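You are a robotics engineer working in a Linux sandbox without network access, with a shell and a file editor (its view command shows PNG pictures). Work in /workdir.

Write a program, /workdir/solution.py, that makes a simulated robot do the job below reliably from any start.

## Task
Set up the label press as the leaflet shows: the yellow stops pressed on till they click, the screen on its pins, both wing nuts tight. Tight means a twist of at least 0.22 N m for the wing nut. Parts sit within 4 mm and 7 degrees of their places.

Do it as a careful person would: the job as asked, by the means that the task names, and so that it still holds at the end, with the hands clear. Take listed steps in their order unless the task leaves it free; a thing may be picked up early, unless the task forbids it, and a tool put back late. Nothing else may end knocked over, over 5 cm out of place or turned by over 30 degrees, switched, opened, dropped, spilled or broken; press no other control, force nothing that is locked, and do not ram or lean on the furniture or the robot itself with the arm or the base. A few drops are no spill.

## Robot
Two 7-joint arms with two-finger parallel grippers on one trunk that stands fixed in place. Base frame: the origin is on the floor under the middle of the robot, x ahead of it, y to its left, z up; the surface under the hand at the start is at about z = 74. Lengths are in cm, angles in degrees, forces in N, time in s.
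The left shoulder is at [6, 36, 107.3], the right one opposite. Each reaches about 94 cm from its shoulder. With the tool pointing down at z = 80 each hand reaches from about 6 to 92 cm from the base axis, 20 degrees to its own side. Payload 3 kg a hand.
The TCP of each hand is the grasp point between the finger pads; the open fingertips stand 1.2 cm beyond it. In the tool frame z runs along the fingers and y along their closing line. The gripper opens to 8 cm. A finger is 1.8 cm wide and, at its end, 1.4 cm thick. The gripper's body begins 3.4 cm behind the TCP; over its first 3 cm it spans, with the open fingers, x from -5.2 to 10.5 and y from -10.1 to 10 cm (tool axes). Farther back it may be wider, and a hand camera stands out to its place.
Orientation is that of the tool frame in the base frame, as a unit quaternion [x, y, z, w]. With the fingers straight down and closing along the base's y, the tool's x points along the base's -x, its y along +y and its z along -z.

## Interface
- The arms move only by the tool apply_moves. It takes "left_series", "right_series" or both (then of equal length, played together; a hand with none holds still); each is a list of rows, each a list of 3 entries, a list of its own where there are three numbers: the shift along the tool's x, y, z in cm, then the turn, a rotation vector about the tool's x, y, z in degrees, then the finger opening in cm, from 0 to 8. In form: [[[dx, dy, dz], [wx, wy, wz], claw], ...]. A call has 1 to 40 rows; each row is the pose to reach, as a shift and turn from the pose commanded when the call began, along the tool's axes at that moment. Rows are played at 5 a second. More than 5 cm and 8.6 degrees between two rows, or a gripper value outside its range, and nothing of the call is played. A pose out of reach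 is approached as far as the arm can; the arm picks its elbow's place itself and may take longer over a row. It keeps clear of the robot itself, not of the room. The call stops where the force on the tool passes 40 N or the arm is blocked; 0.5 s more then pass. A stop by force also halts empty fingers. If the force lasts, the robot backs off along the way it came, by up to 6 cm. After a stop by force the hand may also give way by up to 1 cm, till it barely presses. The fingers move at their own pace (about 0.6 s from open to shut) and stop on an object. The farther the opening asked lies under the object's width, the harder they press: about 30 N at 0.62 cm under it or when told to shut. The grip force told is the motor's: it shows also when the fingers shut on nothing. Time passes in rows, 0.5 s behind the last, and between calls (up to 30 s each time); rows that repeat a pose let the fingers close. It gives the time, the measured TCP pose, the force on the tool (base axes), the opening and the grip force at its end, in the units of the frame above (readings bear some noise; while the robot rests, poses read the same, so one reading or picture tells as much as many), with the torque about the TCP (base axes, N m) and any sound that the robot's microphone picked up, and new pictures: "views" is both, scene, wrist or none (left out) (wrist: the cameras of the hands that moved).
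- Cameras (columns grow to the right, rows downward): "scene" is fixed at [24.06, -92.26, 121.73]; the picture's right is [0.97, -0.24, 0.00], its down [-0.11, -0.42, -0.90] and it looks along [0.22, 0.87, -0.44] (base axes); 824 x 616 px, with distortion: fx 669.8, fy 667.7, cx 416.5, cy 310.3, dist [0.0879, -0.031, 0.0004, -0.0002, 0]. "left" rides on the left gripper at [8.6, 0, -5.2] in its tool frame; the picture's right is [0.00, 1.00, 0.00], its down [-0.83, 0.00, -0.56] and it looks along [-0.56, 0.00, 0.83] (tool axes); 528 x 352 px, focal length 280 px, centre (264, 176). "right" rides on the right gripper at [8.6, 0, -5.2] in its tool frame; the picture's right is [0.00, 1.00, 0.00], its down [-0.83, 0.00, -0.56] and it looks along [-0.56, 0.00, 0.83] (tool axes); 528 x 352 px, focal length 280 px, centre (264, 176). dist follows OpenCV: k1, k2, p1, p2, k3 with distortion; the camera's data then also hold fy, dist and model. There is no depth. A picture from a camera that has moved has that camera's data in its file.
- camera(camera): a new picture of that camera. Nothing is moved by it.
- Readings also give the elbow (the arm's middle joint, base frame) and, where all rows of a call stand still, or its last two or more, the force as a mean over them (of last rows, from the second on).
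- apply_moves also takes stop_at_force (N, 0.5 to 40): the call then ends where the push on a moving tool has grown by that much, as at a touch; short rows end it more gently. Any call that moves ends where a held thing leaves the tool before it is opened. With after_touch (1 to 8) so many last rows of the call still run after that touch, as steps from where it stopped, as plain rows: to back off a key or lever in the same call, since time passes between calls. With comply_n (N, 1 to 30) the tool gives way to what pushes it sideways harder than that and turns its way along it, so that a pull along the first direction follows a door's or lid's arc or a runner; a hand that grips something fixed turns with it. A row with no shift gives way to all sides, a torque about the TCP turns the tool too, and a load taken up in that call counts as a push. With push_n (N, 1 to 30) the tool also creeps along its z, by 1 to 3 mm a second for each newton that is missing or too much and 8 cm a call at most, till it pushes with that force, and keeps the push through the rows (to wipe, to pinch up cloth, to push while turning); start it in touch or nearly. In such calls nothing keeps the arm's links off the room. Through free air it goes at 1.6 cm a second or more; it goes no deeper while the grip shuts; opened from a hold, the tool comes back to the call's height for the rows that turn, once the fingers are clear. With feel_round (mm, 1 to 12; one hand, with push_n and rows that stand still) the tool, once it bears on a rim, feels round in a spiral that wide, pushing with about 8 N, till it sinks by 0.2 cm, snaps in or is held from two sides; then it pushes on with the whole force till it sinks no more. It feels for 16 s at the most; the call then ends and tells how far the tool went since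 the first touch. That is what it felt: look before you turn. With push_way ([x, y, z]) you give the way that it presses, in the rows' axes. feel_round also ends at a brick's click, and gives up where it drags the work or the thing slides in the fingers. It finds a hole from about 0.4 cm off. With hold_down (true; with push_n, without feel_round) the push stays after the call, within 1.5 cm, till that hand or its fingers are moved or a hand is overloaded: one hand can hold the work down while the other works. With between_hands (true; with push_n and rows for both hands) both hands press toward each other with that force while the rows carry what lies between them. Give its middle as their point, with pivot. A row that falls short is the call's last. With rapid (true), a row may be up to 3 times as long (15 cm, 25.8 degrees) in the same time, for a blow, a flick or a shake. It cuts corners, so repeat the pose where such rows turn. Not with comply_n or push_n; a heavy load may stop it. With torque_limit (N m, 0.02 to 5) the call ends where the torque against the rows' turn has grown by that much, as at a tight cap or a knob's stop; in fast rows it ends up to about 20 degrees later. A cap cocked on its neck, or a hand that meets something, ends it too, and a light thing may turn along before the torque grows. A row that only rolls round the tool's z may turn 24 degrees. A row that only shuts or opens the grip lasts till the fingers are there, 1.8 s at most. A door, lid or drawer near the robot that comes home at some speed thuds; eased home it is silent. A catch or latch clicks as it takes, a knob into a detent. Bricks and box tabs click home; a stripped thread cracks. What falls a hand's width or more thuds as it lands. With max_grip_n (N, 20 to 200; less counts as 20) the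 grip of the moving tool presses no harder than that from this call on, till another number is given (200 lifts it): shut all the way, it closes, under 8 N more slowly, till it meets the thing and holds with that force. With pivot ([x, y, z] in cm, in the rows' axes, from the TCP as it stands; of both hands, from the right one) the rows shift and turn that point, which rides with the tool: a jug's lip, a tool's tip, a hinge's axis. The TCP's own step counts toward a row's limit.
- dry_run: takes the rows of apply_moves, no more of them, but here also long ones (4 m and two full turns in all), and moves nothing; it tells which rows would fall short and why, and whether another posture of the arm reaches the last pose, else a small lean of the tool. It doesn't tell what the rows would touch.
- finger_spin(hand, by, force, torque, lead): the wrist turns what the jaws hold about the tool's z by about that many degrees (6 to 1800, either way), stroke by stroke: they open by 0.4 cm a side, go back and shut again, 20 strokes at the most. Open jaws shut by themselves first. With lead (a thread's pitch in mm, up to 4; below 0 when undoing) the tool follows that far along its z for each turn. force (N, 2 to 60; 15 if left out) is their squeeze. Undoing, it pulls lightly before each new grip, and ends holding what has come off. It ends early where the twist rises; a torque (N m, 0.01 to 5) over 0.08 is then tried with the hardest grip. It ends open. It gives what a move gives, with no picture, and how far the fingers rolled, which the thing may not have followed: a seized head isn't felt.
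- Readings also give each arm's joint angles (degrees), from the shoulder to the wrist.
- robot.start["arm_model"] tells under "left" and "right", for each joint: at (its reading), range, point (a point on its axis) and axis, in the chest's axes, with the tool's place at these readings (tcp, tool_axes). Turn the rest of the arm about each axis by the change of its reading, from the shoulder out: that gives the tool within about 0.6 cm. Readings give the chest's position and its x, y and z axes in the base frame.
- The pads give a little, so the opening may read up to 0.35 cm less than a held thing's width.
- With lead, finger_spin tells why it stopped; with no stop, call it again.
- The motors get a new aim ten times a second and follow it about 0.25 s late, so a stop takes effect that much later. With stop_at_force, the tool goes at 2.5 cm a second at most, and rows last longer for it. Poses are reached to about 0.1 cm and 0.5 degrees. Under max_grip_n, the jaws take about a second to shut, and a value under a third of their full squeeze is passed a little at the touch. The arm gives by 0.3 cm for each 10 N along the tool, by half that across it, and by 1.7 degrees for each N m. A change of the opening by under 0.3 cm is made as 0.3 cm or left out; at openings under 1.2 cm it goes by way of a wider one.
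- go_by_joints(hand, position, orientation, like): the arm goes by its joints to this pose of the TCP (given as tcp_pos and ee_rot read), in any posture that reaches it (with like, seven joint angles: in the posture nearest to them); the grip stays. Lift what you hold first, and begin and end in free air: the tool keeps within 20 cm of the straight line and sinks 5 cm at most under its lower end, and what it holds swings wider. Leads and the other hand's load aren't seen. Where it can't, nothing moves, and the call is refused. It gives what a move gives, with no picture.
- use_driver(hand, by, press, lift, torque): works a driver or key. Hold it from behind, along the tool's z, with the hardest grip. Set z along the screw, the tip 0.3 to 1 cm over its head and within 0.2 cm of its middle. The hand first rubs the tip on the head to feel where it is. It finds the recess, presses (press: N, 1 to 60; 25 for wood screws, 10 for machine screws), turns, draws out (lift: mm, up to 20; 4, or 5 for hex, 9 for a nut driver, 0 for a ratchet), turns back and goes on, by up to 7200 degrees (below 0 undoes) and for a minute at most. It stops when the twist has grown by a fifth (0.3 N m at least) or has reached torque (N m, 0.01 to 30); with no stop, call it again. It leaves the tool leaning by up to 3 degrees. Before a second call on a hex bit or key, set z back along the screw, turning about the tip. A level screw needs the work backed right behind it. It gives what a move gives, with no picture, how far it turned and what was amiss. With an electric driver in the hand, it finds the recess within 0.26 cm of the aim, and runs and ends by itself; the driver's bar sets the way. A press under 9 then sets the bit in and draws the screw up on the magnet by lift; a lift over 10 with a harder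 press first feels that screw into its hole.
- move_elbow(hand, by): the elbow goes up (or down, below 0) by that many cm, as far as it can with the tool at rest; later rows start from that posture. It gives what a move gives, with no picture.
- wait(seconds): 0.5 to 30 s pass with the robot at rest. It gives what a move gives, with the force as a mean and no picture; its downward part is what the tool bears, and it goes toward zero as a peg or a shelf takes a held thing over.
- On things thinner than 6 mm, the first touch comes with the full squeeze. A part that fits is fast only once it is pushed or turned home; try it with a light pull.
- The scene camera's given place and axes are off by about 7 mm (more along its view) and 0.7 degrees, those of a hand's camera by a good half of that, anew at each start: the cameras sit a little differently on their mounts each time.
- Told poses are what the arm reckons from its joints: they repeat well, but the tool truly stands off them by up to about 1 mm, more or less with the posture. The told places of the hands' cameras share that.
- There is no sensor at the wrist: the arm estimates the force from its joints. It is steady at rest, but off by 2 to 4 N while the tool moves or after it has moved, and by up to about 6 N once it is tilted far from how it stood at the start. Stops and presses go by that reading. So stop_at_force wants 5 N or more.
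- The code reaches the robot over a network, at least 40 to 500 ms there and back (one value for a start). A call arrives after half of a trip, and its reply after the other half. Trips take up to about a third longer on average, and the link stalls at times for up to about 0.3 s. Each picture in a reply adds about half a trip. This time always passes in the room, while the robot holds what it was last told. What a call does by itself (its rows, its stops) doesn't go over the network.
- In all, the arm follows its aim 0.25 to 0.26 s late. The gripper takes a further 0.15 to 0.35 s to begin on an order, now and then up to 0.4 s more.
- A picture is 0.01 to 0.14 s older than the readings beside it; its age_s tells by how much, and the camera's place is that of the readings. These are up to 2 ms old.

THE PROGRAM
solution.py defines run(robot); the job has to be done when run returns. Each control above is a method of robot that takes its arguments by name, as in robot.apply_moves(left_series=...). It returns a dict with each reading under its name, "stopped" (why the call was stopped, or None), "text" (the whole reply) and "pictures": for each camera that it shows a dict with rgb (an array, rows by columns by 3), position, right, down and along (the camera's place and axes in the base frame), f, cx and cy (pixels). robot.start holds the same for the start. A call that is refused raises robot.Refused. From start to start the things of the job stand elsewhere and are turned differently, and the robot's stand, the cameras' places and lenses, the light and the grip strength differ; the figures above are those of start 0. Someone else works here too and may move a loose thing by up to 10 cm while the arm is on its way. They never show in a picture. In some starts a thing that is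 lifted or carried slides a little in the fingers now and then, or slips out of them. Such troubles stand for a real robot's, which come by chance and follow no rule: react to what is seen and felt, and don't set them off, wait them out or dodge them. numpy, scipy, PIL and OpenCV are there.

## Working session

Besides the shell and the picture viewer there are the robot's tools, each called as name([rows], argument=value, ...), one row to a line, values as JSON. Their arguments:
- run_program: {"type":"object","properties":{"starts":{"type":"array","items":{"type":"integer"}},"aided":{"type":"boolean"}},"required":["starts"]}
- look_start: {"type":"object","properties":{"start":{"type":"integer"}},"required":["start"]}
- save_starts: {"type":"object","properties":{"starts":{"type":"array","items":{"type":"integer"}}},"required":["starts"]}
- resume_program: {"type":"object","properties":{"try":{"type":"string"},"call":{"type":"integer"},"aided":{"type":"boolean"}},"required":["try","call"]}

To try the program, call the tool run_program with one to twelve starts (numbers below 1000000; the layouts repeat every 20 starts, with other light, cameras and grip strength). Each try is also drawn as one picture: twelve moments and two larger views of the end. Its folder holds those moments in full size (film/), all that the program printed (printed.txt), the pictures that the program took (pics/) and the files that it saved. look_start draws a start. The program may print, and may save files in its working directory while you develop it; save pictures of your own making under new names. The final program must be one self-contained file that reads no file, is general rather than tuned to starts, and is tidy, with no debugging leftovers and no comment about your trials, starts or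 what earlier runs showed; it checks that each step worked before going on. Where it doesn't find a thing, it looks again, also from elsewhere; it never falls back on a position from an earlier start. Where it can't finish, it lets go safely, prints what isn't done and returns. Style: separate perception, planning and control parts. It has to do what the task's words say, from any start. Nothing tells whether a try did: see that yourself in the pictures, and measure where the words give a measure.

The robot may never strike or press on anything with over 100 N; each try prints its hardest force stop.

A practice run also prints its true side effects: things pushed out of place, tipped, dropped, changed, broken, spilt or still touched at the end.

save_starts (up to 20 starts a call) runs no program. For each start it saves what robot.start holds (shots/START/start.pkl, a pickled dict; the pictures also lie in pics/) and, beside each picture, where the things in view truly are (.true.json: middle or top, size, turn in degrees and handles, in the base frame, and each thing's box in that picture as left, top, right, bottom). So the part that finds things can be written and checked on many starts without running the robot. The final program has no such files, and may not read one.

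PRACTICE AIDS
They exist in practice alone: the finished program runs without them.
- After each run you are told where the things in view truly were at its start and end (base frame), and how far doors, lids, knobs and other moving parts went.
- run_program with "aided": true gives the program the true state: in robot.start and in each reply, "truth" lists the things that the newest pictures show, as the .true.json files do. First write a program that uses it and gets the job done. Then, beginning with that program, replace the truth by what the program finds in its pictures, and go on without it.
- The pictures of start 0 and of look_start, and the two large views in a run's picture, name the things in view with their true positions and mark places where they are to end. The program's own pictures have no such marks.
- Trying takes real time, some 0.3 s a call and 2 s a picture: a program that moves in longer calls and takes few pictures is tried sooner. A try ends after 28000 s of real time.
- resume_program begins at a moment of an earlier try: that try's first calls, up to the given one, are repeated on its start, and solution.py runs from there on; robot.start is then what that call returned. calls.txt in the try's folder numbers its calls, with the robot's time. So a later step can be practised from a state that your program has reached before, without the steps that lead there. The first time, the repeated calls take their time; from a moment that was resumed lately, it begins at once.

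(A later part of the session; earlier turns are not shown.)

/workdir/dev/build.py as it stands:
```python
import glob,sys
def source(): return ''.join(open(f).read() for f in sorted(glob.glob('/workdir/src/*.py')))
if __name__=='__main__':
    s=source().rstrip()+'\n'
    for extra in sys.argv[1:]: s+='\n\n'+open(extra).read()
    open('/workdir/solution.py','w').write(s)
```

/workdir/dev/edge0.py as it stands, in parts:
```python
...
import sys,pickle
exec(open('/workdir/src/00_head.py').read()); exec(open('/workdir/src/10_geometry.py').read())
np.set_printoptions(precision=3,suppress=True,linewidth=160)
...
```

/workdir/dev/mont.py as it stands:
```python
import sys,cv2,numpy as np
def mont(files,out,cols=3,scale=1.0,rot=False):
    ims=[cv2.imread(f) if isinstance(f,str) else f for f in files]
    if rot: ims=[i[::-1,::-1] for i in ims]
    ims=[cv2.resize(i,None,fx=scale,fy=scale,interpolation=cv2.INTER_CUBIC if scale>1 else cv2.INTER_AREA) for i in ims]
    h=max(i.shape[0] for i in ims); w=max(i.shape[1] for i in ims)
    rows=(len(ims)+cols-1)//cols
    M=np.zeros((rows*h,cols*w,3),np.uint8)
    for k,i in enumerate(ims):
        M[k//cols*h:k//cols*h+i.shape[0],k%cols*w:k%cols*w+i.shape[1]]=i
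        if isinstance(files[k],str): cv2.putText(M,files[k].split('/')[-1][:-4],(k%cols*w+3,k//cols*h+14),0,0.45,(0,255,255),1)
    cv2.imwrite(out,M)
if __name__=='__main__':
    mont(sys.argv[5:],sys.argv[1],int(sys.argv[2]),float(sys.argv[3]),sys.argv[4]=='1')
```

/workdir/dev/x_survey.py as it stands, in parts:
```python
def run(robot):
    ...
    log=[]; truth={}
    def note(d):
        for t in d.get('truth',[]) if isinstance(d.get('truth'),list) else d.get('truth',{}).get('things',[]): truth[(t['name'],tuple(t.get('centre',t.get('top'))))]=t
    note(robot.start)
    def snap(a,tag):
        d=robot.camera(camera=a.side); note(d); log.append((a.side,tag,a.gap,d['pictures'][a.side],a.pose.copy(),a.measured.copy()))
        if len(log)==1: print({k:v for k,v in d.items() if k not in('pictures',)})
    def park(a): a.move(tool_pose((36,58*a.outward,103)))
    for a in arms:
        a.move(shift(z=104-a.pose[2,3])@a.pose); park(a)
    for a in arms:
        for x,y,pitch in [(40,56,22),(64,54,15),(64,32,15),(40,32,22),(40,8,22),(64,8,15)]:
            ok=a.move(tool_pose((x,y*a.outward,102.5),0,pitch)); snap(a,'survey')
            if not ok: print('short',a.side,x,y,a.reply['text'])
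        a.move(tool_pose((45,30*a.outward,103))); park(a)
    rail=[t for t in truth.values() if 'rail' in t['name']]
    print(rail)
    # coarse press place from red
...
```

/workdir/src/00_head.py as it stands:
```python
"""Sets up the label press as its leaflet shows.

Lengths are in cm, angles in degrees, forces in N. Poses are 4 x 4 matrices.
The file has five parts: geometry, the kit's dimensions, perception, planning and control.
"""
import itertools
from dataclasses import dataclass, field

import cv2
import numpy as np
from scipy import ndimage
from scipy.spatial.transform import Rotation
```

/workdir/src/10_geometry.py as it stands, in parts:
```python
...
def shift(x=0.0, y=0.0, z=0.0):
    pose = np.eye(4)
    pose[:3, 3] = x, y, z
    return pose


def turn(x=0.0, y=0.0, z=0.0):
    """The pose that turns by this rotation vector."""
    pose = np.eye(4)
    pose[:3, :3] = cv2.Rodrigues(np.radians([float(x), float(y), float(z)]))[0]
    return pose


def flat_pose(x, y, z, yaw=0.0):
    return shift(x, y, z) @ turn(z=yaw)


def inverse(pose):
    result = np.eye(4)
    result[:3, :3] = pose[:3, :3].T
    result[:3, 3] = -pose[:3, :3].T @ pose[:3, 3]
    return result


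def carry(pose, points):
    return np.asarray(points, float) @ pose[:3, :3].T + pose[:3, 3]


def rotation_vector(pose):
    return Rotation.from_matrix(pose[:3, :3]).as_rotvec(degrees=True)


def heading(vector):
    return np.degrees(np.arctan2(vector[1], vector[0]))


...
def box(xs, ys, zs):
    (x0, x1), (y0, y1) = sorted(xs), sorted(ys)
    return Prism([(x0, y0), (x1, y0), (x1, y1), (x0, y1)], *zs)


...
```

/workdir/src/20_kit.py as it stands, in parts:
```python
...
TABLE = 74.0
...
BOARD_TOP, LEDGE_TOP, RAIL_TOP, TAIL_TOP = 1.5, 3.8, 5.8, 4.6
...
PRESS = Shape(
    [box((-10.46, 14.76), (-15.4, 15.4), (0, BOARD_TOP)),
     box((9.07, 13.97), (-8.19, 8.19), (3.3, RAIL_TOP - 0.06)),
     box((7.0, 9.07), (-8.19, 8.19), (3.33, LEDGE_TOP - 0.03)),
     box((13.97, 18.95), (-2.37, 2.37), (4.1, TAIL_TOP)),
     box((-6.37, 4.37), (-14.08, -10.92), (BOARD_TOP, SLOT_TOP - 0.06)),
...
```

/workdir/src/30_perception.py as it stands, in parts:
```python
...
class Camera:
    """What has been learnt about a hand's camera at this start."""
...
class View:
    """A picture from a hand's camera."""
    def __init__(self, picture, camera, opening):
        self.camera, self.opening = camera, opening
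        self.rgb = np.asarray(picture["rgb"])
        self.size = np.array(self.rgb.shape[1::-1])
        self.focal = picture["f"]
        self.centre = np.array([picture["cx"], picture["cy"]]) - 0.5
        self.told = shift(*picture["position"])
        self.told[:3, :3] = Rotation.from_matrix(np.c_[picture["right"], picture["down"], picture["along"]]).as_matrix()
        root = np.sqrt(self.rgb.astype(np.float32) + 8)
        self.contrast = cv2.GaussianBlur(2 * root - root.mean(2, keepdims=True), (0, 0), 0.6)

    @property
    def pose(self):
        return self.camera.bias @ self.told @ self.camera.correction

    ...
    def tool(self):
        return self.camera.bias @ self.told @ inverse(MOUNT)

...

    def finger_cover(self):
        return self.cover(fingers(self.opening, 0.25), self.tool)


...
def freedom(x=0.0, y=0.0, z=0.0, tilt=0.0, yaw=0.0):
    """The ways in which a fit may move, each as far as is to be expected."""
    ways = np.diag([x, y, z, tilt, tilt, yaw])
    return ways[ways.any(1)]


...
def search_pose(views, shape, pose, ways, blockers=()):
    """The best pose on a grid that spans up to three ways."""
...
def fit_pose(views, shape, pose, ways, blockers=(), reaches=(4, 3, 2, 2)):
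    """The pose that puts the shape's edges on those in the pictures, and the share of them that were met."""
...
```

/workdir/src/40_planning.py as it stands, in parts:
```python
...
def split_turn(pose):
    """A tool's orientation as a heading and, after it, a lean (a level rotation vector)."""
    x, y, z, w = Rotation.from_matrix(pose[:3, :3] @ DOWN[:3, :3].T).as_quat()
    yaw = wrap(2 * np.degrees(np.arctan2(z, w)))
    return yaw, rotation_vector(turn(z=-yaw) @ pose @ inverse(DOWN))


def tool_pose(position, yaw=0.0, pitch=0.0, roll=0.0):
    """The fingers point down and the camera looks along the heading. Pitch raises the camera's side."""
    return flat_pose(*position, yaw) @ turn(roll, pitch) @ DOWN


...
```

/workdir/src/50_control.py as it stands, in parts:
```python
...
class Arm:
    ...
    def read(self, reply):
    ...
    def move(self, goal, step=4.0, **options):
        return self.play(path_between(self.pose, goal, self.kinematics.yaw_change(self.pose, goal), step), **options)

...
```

View /tmp/m.png

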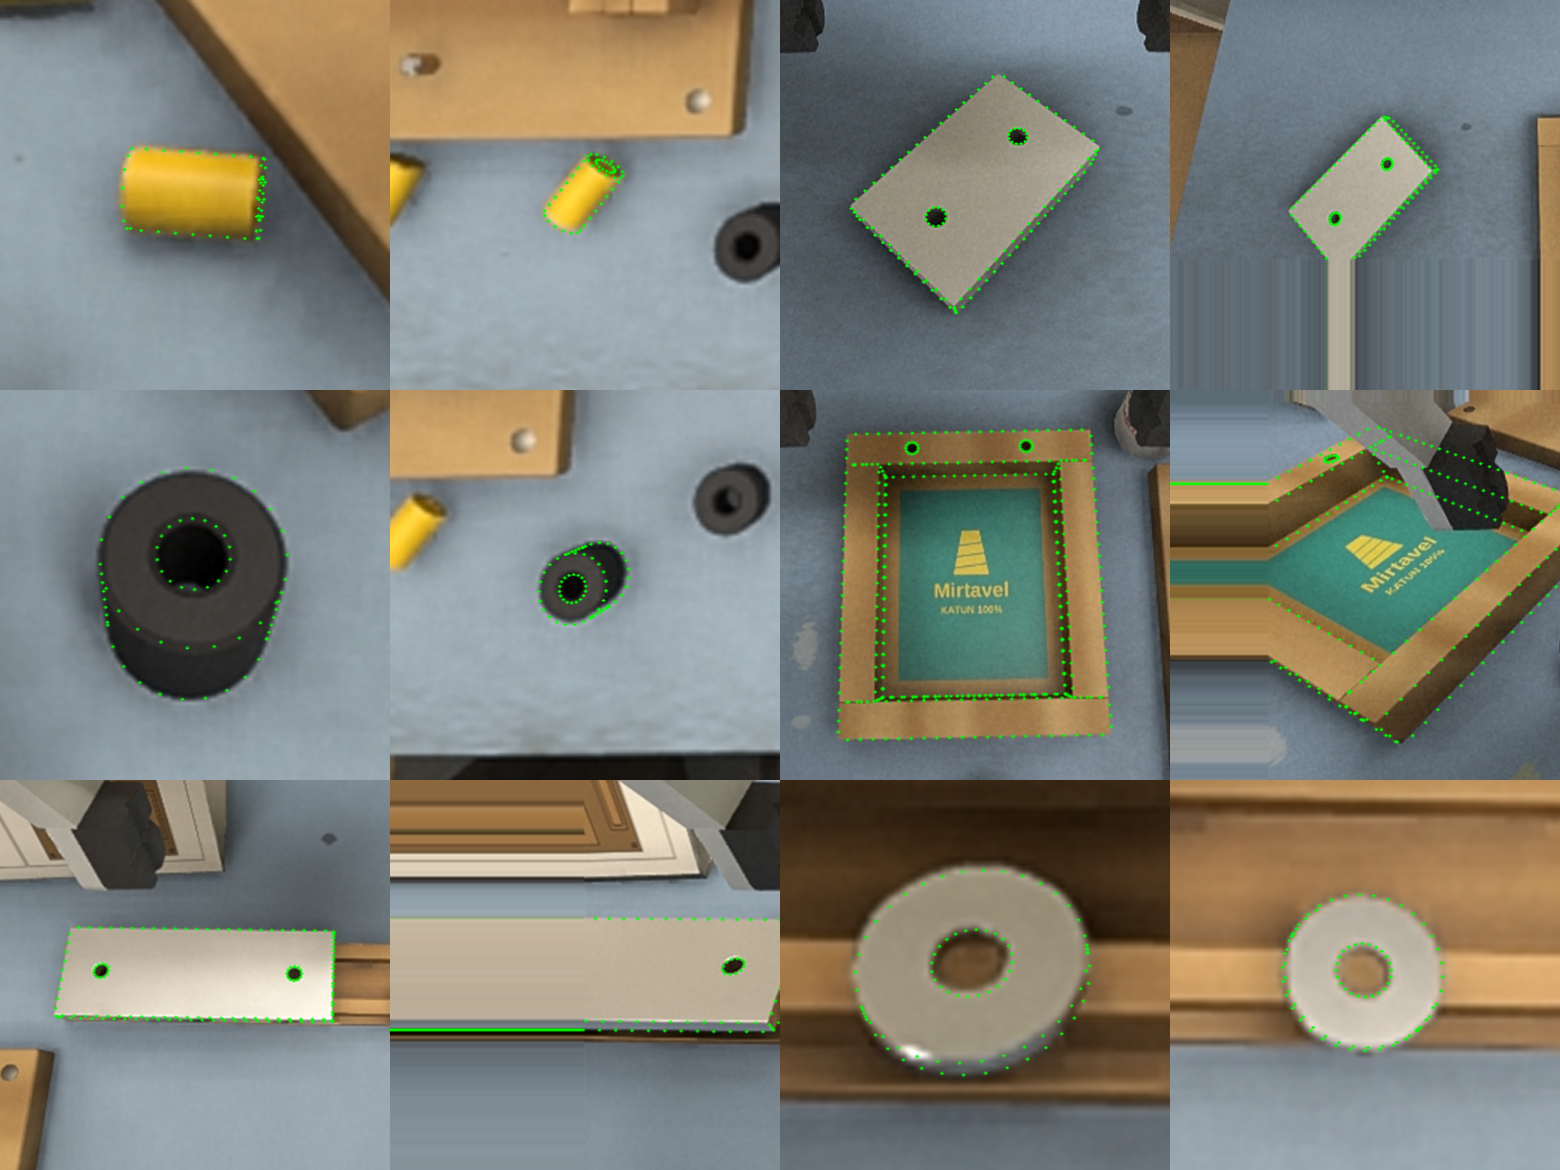

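View /tmp/m2.png

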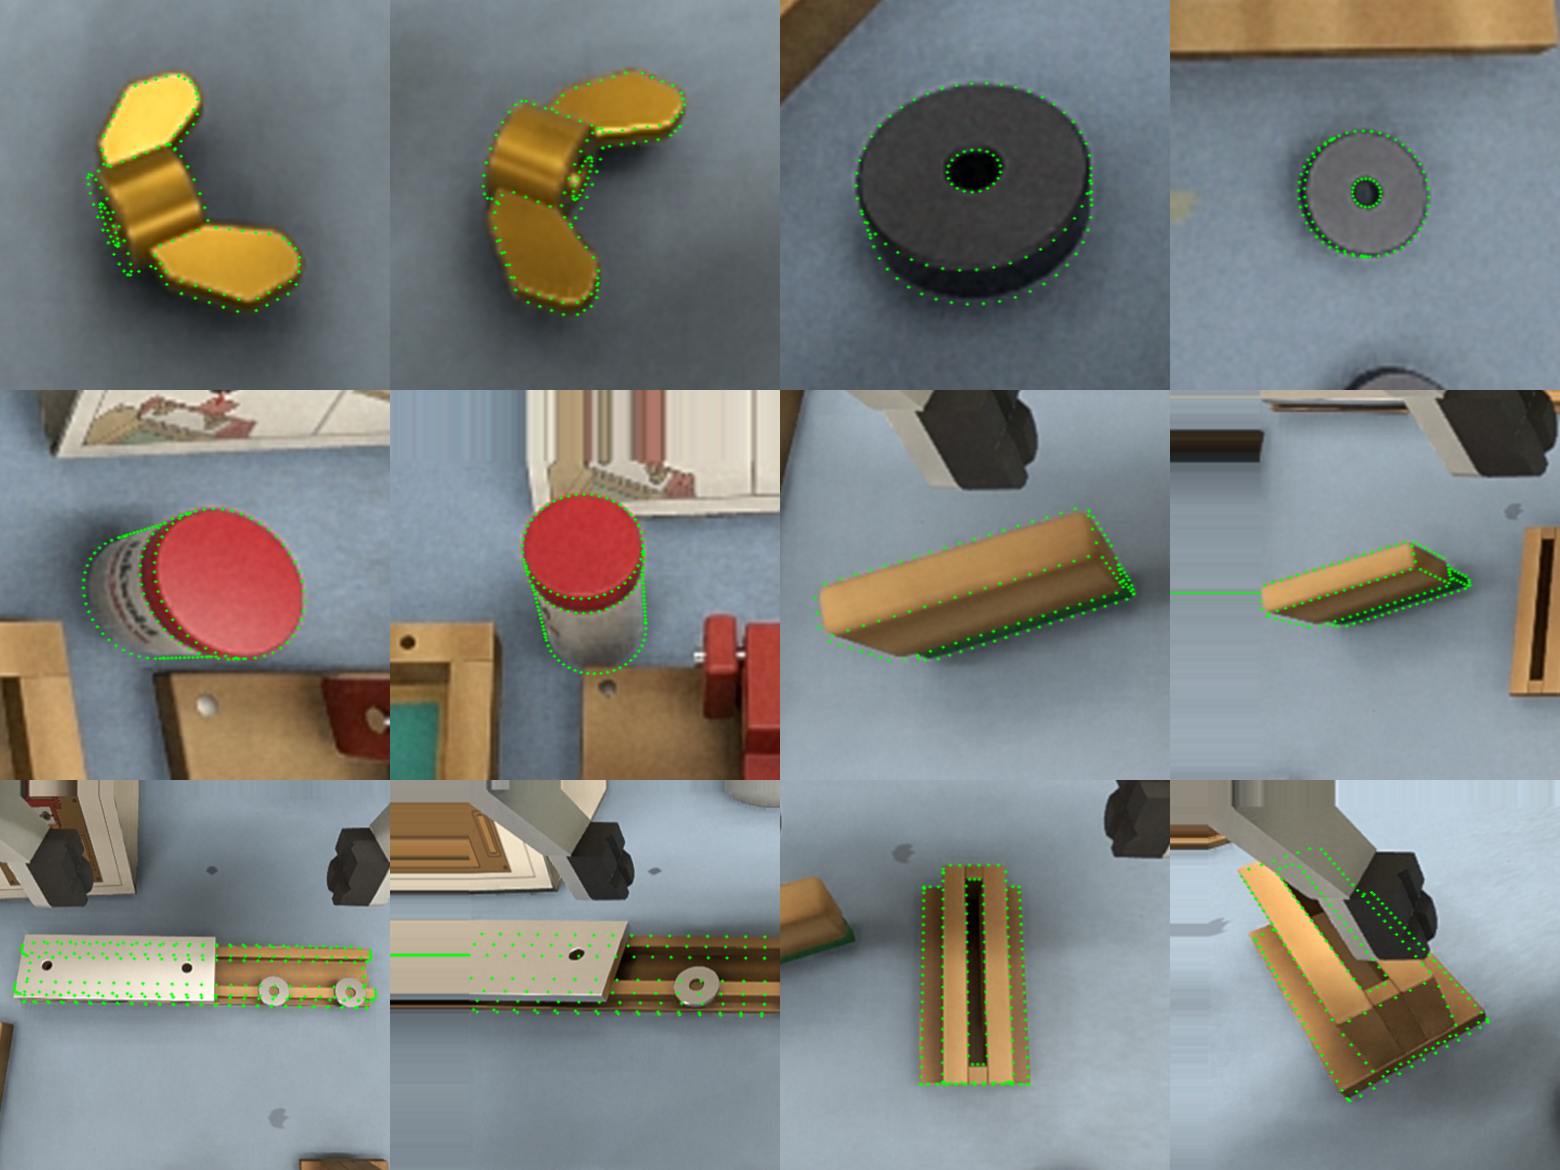

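```bash
cd /workdir; cat > src/32_detection.py <<'E'


# ---- Colours ----

def table_colour(views):
    """The table's colour for one camera, as the logarithms of red / green, blue / green and green."""
    pixels = np.vstack([view.tints[::4, ::4][~view.finger_cover[::4, ::4]] for view in views])
    blueness = pixels[:, 1] - pixels[:, 0]
    pixels = pixels[(blueness > 0.03) & (blueness < 0.6) & (pixels[:, 0] < 0.03) & (pixels[:, 1] > -0.02) & (pixels[:, 2] > 4)]
    return np.median(pixels, axis=0)


def ramp(values, start, end):
    return np.clip((values - start) / (end - start), 0, 1)


def colour_masks(view):
    """How surely each pixel has each of the colours that matter."""
    red, blue, light = np.moveaxis(view.tints - view.camera.table_colour.astype(np.float32), 2, 0)
    warmth = red - blue
    table = ramp(np.abs(warmth), 0.16, 0.08) * ramp(np.abs(red + blue), 0.16, 0.08) * ramp(light, -1.1, -0.8)
    return {
        "table": table,
        "red": ramp(red + 0.8 * blue, 0.25, 0.4) * ramp(red, 0.35, 0.5),
        "wood": ramp(blue, -0.25, -0.35) * ramp(blue, -1.2, -1.0) * ramp(red, 0.15, 0.25) * ramp(red + 0.8 * blue, 0.4, 0.25),
        "yellow": ramp(blue + 1.3 * red, -0.3, -0.5) * ramp(blue, -0.55, -0.75) * ramp(red, -0.05, 0.05),
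        "green": ramp(red, -0.2, -0.35) * ramp(blue, 0.1, 0.0),
        "pale": ramp(warmth, 0.08, 0.16) * ramp(warmth, 0.65, 0.5) * ramp(light, -0.6, -0.4) * ramp(red, -0.05, 0.0),
        "dark": np.maximum(ramp(light, -0.6, -0.9), ramp(red, 0.02, 0.07) * ramp(light, 0.0, -0.25))
                * ramp(warmth, 0.45, 0.3) * ramp(red, -0.2, -0.1),
    }


# ---- Finding things in a chart of the table ----

@dataclass
class Patch:
    """A level face of one colour: a polygon at some height over the thing's support."""
    colour: str
    height: float
    polygon: np.ndarray
    halo: float = 0.0


class Chart:
    """Views laid over each other on a grid, as seen from above."""

    def __init__(self, views, low, high, cell):
        self.views, self.low, self.cell = views, np.array(low, float), cell
        self.size = np.ceil((np.array(high) - low) / cell).astype(int)
        self.points = self.low + cell * np.dstack(np.meshgrid(*map(np.arange, self.size)))
        self.layers = {}

    def lay(self, view, image, height):
        """A picture as it falls on the level plane at this height."""
        back = inverse(view.pose)
        lens = np.array([[view.focal, 0, view.centre[0]], [0, view.focal, view.centre[1]], [0, 0, 1]])
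        plane = np.c_[back[:3, :2] * self.cell, carry(back, (*self.low, height))]
        return cv2.warpPerspective(image.astype(np.float32), lens @ plane, tuple(self.size),
                                   flags=cv2.INTER_LINEAR | cv2.WARP_INVERSE_MAP)

    def layer(self, colour, height):
        """The share of the views that show this colour at each cell, and how well the cell is seen."""
        if (colour, height) not in self.layers:
            seen = sum(self.lay(view, view.weight, height) for view in self.views)
            shown = sum(self.lay(view, view.weight * view.masks[colour], height) for view in self.views)
            self.layers[colour, height] = shown / (seen + 1e-3), seen
        return self.layers[colour, height]

    def stencil(self, patch, yaw):
        """A patch's inside and the halo round it."""
        corners = patch.polygon @ turn(z=yaw)[:2, :2].T / self.cell
        half = int(np.abs(corners).max() + patch.halo / self.cell) + 2
        inside = np.zeros((2 * half + 1,) * 2, np.uint8)
        cv2.fillPoly(inside, [np.round((corners + half) * 16).astype(np.int32)], 1, shift=4)
        gap = cv2.distanceTransform(1 - inside, cv2.DIST_L2, 3) * self.cell
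        return inside.astype(np.float32), ((gap > 0.4 * patch.halo) & (gap <= patch.halo)).astype(np.float32)

    def score(self, patches, support, yaw):
        total = 0.0
        for patch in patches:
            layer = self.layer(patch.colour, support + patch.height)[0]
            inside, halo = self.stencil(patch, yaw)
            total = total + cv2.filter2D(layer, -1, inside / inside.sum() - halo / max(1, halo.sum()), borderType=cv2.BORDER_CONSTANT)
        return total / len(patches)

    def find(self, patches, support, yaws, spacing, count=6, least=0.3):
        """The best places for a thing with these patches: (score, pose)."""
        scores = np.array([self.score(patches, support, yaw) for yaw in yaws])
        best, found = scores.max(0), []
        while len(found) < count and best.max() > least:
            cell = np.unravel_index(best.argmax(), best.shape)
            found.append((best[cell], flat_pose(*self.points[cell], support, yaws[scores[(slice(None), *cell)].argmax()])))
            best[np.linalg.norm(self.points - self.points[cell], axis=2) < spacing] = 0
        return found


def rectangle(xs, ys):
    return box(xs, ys, (0, 1)).polygon


PRESS_PATCHES = [Patch("red", RAIL_TOP, rectangle((8.5, 14), (-8.2, 8.2))),
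                 Patch("wood", BOARD_TOP, rectangle((-10.4, 6), (-15.4, 15.4)), 2.0)]
E
python3 - <<'E'
import re
s=open('/workdir/src/30_perception.py').read()
s=s.replace('''        root = np.sqrt(self.rgb.astype(np.float32) + 8)
        self.contrast = cv2.GaussianBlur(2 * root - root.mean(2, keepdims=True), (0, 0), 0.6)
''','''
    @cached_property
    def contrast(self):
        root = np.sqrt(self.rgb.astype(np.float32) + 8)
        return cv2.GaussianBlur(2 * root - root.mean(2, keepdims=True), (0, 0), 0.6)

    @property
    def tints(self):
        red, green, blue = np.moveaxis(np.log(cv2.GaussianBlur(self.rgb.astype(np.float32), (0, 0), 0.7) + 6), 2, 0)
        return np.dstack([red - green, blue - green, green])

    @cached_property
    def masks(self):
        return {colour: mask.astype(np.float16) for colour, mask in colour_masks(self).items()}

    @cached_property
    def rays(self):
        """The way in which each pixel looks."""
        pixels = np.dstack(np.meshgrid(*map(np.arange, self.size)))
        return (np.dstack([(pixels - self.centre) / self.focal, np.ones(pixels.shape[:2])]) @ self.pose[:3, :3].T).astype(np.float32)

    @cached_property
    def weight(self):
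        """How finely each pixel shows the table: 1 from 30 cm."""
        nearness = np.maximum(-self.rays[..., 2], 0) * 30 / (self.pose[2, 3] - TABLE)
        return nearness ** 2 * (nearness > 0.4) * ~self.finger_cover
''')
s=s.replace('''    def finger_cover(self):''','''    @cached_property
    def finger_cover(self):''')
open('/workdir/src/30_perception.py','w').write(s)
s=open('/workdir/src/00_head.py').read()
s=s.replace('from dataclasses import dataclass, field\n','from dataclasses import dataclass, field\nfrom functools import cached_property\n')
open('/workdir/src/00_head.py','w').write(s)
E
cat >> dev/load.py <<'E'
def survey(s,run=None):
    f=sorted(glob.glob(f'/workdir/runs/{run or "*"}_start{s}/log.pkl'))[-1]
    log,truth=pickle.load(open(f,'rb')); cams={'left':Camera(),'right':Camera()}; views=[]
    for side,tag,gap,p,_,_ in log:
        v=View(p,cams[side],gap); v.side,v.tag=side,tag; views.append(v)
    for k,c in cams.items(): c.table_colour=table_colour([v for v in views if v.side==k and v.tag=='survey'])
    return views,cams,truth
def classes(v):
    col={'table':(120,60,0),'red':(0,0,255),'wood':(30,90,150),'yellow':(0,255,255),'green':(0,200,0),'pale':(255,255,255),'dark':(255,0,255)}
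    return np.clip(sum(m.astype(np.float32)[...,None]*col[k] for k,m in v.masks.items() if k in col),0,255).astype(np.uint8)
E
cat > /tmp/c1.py <<'E'
exec(open('/workdir/dev/load.py').read())
for s in (0,9):
    views,cams,truth=survey(s); sv=[v for v in views if v.tag=='survey']; t=time.time()
    ch=Chart(sv,(20,-45),(100,30),0.5); f=ch.find(PRESS_PATCHES,TABLE,np.arange(-45,46,3),20)
    print([(round(float(a),2),T[:2,3],heading(T[:,0])) for a,T in f],time.time()-t)
    if s==0: mont([classes(views[i]) for i in (2,4,5,8,9,10)],'/tmp/m.png',3,1,True)
E
python3 /tmp/c1.py
```

```text
[(0.83, array([42., -3.]), np.float64(0.0)), (0.33, array([48.5, 16. ]), np.float64(-45.0))] 0.3671700954437256
[(0.83, array([ 57., -13.]), np.float64(0.0)), (0.32, array([31.5, 15. ]), np.float64(-3.0000000000000004)), (0.32, array([ 31.5, -29.5]), np.float64(-3.0000000000000004))] 0.29909491539001465
```

View /tmp/m.png

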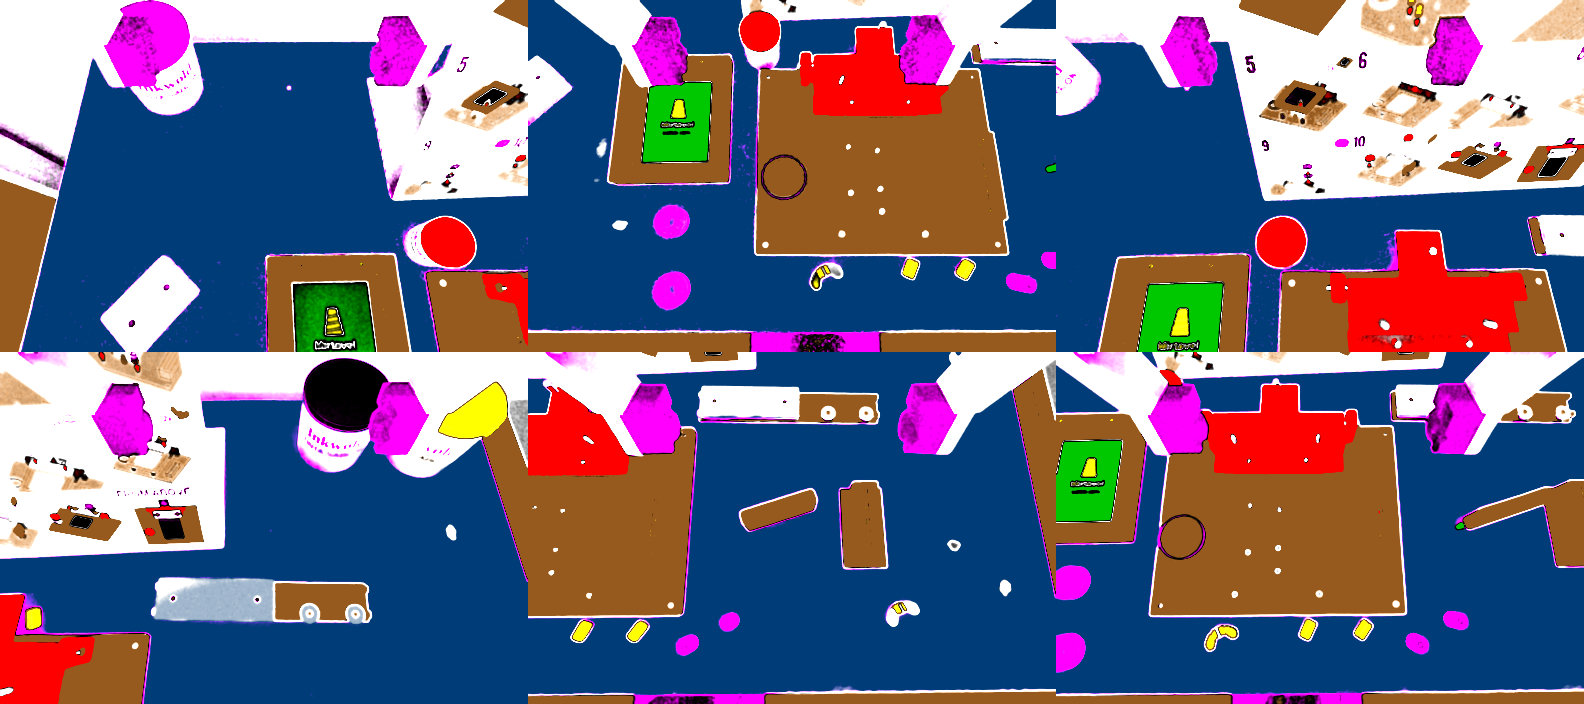

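```bash
cd /workdir; cat > /tmp/c1.py <<'E'
exec(open('/workdir/dev/load.py').read())
for s in range(0,20,2):
    st=pickle.load(open(f'/workdir/shots/{s}/start.pkl','rb')); o=[]
    for side in('left','right'):
        p=st['pictures'][side]; v=View(p,Camera(),8); T=shift(*st[side+'_tcp_pos']); T[:3,:3]=Rotation.from_quat(st[side+'_ee_rot']).as_matrix()
        E=inverse(T)@v.tool; o+=[E[:3,3],rotation_vector(E),p['f'],p['cx'],st[side+'_tcp_pos']]
    print(s,*o)
print({k:v for k,v in p.items() if k!='rgb'}); print(st.keys()); print(st['arm_model']['left']['points'] if 0 else st['arm_model']['left'])
E
python3 /tmp/c1.py
```

```text
0 [ 0.002  0.035 -0.006] [-0.064 -0.089  0.054] 279.6 264.0 [61.11, 32.2, 102.54] [0.168 0.077 0.018] [-0.063 -0.016  0.042] 279.6 264.0 [59.66, -19.76, 110.6]
2 [ 0.065 -0.023  0.034] [ 0.013  0.162 -0.052] 279.6 264.0 [58.87, 3.9, 109.39] [-0.095 -0.015  0.045] [-0.022  0.167 -0.019] 279.6 264.0 [56.58, -34.81, 109.15]
4 [0.021 0.036 0.001] [ 0.058  0.009 -0.076] 279.6 264.0 [55.49, 17.01, 107.47] [ 0.107 -0.05   0.005] [ 0.053 -0.032  0.015] 279.6 264.0 [53.24, -34.11, 103.9]
6 [ 0.046  0.042 -0.02 ] [-0.062  0.063 -0.041] 279.6 264.0 [56.03, 27.91, 109.39] [0.107 0.004 0.101] [-0.065  0.071 -0.055] 279.6 264.0 [57.18, -15.1, 107.39]
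8 [-0.011 -0.013  0.009] [-0.03  -0.007  0.037] 279.6 264.0 [60.1, 26.67, 100.05] [-0.023  0.09   0.011] [-0.002 -0.043 -0.05 ] 279.6 264.0 [59.08, -22.49, 100.61]
10 [ 0.046 -0.068 -0.02 ] [0.06  0.067 0.063] 279.6 264.0 [55.82, 19.17, 100.11] [-0.093 -0.061  0.022] [ 0.057  0.079 -0.03 ] 279.6 264.0 [57.59, -34.7, 106.46]
12 [0.007 0.043 0.015] [ 0.052  0.083 -0.004] 279.6 264.0 [43.01, 28.53, 106.98] [0.127 0.05  0.032] [ 0.032  0.079 -0.022] 279.6 264.0 [50.27, -19.31, 99.97]
14 [0.027 0.003 0.001] [0.052 0.074 0.128] 279.6 264.0 [40.8, 4.65, 105.39] [ 0.106 -0.063  0.06 ] [ 0.029  0.068 -0.001] 279.6 264.0 [40.24, -36.42, 101.26]
16 [ 0.014 -0.045 -0.004] [-0.012  0.043 -0.075] 279.6 264.0 [68.31, 14.45, 104.37] [-0.092  0.003  0.043] [-0.04   0.084  0.007] 279.6 264.0 [52.3, -23.97, 109.73]
18 [ 0.076 -0.024  0.01 ] [-0.008  0.068 -0.035] 279.6 264.0 [64.01, 25.13, 106.89] [-0.075 -0.109  0.008] [0.015 0.055 0.034] 279.6 264.0 [66.87, -19.91, 105.12]
{'position': array([ 58.33, -20.03, 110.37]), 'right': array([-0.001,  1.   , -0.   ]), 'down': array([0.827, 0.001, 0.563]), 'along': array([ 0.563,  0.001, -0.827]), 'f': 279.6, 'cx': 264.0, 'cy': 176.0, 'age_s': 0.038}
dict_keys(['stopped', 'text', 't', 'left_tcp_pos', 'left_ee_rot', 'left_ft_force', 'left_ft_torque', 'left_finger_gap', 'left_gripper_force', 'left_joint angles', 'left_elbow', 'right_tcp_pos', 'right_ee_rot', 'right_ft_force', 'right_ft_torque', 'right_finger_gap', 'right_gripper_force', 'right_joint angles', 'right_elbow', 'chest position', 'chest axes', 'pictures', 'arm_model'])
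{'at': [6.27, 7.41, 4.57, 109.47, -0.66, 63.16, 11.09], 'range': [[-164.0, 164.0], [-99.0, 99.0], [-164.0, 164.0], [6.0, 174.0], [-164.0, 164.0], [-33.0, 179.0], [-209.0, 119.0]], 'point': [[6.0, 36.0, 0.0], [6.0, 36.0, 0.0], [10.05, 35.55, 31.34], [18.09, 34.01, 30.28], [55.38, 26.79, 20.29], [55.38, 26.79, 20.29], [64.01, 25.1, 9.58]], 'axis': [[0.0, 0.0, -1.0], [0.1092, 0.994, 0.0], [-0.1282, 0.0141, -0.9916], [0.1874, 0.9822, -0.0103], [-0.8754, 0.1717, 0.4518], [0.1925, 0.9813, 0.0], [0.0004, -0.0001, 1.0]], 'slides': [False, False, False, False, False, False, False], 'tcp': [64.01, 25.1, -0.42], 'tool_axes': [[-1.0, 0.0, 0.0004], [0.0, 1.0, 0.0001], [-0.0004, 0.0001, -1.0]]}
```

```bash
cd /workdir; cat > /tmp/c1.py <<'E'
exec(open('/workdir/dev/load.py').read())
log,truth=pickle.load(open(f'/workdir/runs/008_start0/log.pkl','rb'))
for side,tag,gap,p,cmd,meas in log:
    if side!='right': continue
    v=View(p,Camera(),gap); E=inverse(meas)@v.tool; F=inverse(cmd)@v.tool
    print(side[0],tag[0],meas[:3,3].round(),round(split_turn(meas)[0]),'tool',E[:3,3],'base',v.tool[:3,3]-meas[:3,3],rotation_vector(E),'cmd',v.tool[:3,3]-cmd[:3,3],rotation_vector(F))
E
python3 /tmp/c1.py
```

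```text
r s [ 40. -56. 103.] 0 tool [0.162 0.064 0.064] base [-0.174  0.064  0.001] [-0.074  0.059 -0.115] cmd [-0.244  0.054  0.061] [-0.118  0.207  0.11 ]
r s [ 64. -54. 102.] 0 tool [0.155 0.056 0.069] base [-0.167  0.057 -0.027] [ 0.013 -0.024  0.   ] cmd [-0.217  0.067 -0.057] [-0.328  0.037 -0.044]
r s [ 64. -32. 103.] 0 tool [0.156 0.053 0.044] base [-0.162  0.054 -0.002] [-0.089 -0.143 -0.116] cmd [-0.202  0.064  0.018] [-0.119 -0.083  0.112]
r s [ 40. -32. 102.] 0 tool [0.209 0.04  0.05 ] base [-0.213  0.041  0.032] [-0.026  0.017  0.009] cmd [-0.213  0.091  0.022] [-0.07  -0.082  0.234]
r s [ 40.  -8. 102.] 0 tool [0.138 0.049 0.04 ] base [-0.143  0.05   0.014] [-0.092 -0.023 -0.033] cmd [-0.193  0.06  -0.036] [-0.023 -0.01   0.214]
r s [ 64.  -8. 102.] 0 tool [0.146 0.072 0.054] base [-0.155  0.072 -0.014] [-0.004  0.038  0.046] cmd [-0.215  0.022 -0.014] [-0.103  0.099 -0.082]
r t [42. -0. 93.] 0 tool [0.17  0.025 0.065] base [-0.181  0.025  0.012] [-0.029  0.008  0.044] cmd [-0.212  0.057 -0.015] [-0.116 -0.034 -0.093]
r t [36.  3. 89.] -45 tool [ 0.144 -0.084  0.011] base [-0.16   0.042 -0.024] [-0.047 -0.012 -0.014] cmd [-0.151  0.037  0.   ] [-0.359  0.033  0.071]
r t [38. -3. 91.] 40 tool [0.107 0.11  0.011] base [-0.153  0.015 -0.011] [ 0.042 -0.059  0.101] cmd [-0.134  0.07   0.043] [ 0.042 -0.059 -0.031]
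r t [51. -4. 89.] 90 tool [-0.045  0.111  0.008] base [-0.111  0.045 -0.008] [0.161 0.217 0.028] cmd [-0.12   0.015 -0.032] [0.161 0.055 0.028]
r t [42.  1. 91.] 125 tool [-0.073  0.05  -0.016] base [-0.082  0.032 -0.016] [0.121 0.041 0.085] cmd [-0.067 -0.001  0.011] [-0.193  0.047  0.297]
r t [46. -1. 89.] 170 tool [-0.114 -0.041  0.046] base [-0.105  0.06  -0.046] [0.032 0.229 0.099] cmd [-0.104  0.058  0.   ] [0.136 0.105 0.083]
```

```bash
cd /workdir; cat > src/34_calibration.py <<'E'


# ---- How a camera sits on its hand ----

def small_pose(values):
    return shift(*values[:3]) @ turn(*values[3:])


def pose_error(pose):
    return np.r_[pose[:3, 3], rotation_vector(pose)]


def calibrate(camera, views, press):
    """Corrects the camera by its views of the press from many sides. Gives the press's pose, or None if they disagree."""
    middle = shift(3, 0, 2)
    for rough in (True, False, False):
        sightings = []
        for view in views:
            guess = search_pose([view], PRESS, press, freedom(1.3, 1.3, yaw=2.5)) if rough else press
            pose, quality = fit_pose([view], PRESS, guess, freedom(1, 1, 1, 1.5, 1.5), reaches=(7, 5, 3, 2, 2) if rough else (3, 2, 2))
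            if quality > 0.45:
                sightings.append((view.told, inverse(view.pose) @ pose @ middle))
        if len(sightings) < 4:
            return None
        level = flat_pose(*press[:2, 3], TABLE, heading(press[:, 0]))

        def errors(values):
            back, correction = inverse(level @ small_pose(values[6:]) @ middle), small_pose(values[:6])
            misses = [pose_error(back @ told @ correction @ seen) / [0.03, 0.03, 0.03, 0.1, 0.1, 0.07] for told, seen in sightings]
            return np.r_[np.ravel(misses), values / [0.6, 0.6, 0.6, 0.8, 0.8, 0.8, 5, 5, 0.08, 0.1, 0.1, 10]]

        result = least_squares(errors, np.zeros(12), loss="soft_l1", f_scale=1.5)
        camera.correction, press = small_pose(result.x[:6]), level @ small_pose(result.x[6:])
    return press if np.median(np.abs(result.fun)) < 2 else None
E
sed -i 's/^from scipy import ndimage/from scipy import ndimage\nfrom scipy.optimize import least_squares/' src/00_head.py
python3 - <<'E'
s=open('/workdir/dev/x_survey.py').read()
a=s.index("    rail=["); b=s.index("    for a in arms:\n        a.move(tool_pose((45,25")
s=s[:a]+'''    cams={a.side:a.camera for a in arms}
    views=[View(p,cams[side],gap) for side,tag,gap,p,_,_ in log]
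    for c in cams.values(): c.table_colour=table_colour([v for v in views if v.camera is c])
    press=Chart(views,(20,-45),(100,30),0.5).find(PRESS_PATCHES,TABLE,np.arange(-45,46,3),20)[0][1]
'''+s[b:]
s=s.replace("        if len(log)==1: print({k:v for k,v in d.items() if k not in('pictures',)})\n","")
open('/workdir/dev/x_survey.py','w').write(s)
E
python3 dev/build.py dev/x_survey.py
cat > /tmp/c1.py <<'E'
exec(open('/workdir/dev/load.py').read())
for s in (0,9):
    views,cams,truth=survey(s); sv=[v for v in views if v.tag=='survey']; t=time.time()
    P=Chart(sv,(20,-45),(100,30),0.5).find(PRESS_PATCHES,TABLE,np.arange(-45,46,3),20)[0][1]
    for k,c in cams.items():
        t=time.time(); Q=calibrate(c,[v for v in views if v.side==k and v.tag=='tour'],P); print(k,pose_error(c.correction),pose_error(Q),time.time()-t)
E
python3 /tmp/c1.py
```

```text
left [ 0.075 -0.172 -0.287  0.104 -0.011  0.151] [42.066 -2.834 74.032  0.072 -0.019  0.029] 1.7278060913085938
right [-0.076  0.425  0.111 -0.4    0.044  0.154] [41.877 -2.914 74.008  0.024 -0.017  0.051] 1.7386069297790527
left [-0.116 -0.219  0.085  0.015  0.116  0.002] [ 57.062 -12.962  73.997   0.003   0.061  -0.117] 1.7821323871612549
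right [ 0.175  0.133  0.16  -0.324  0.037  0.024] [ 57.114 -12.906  74.016  -0.043  -0.003   0.093] 1.6965105533599854
```

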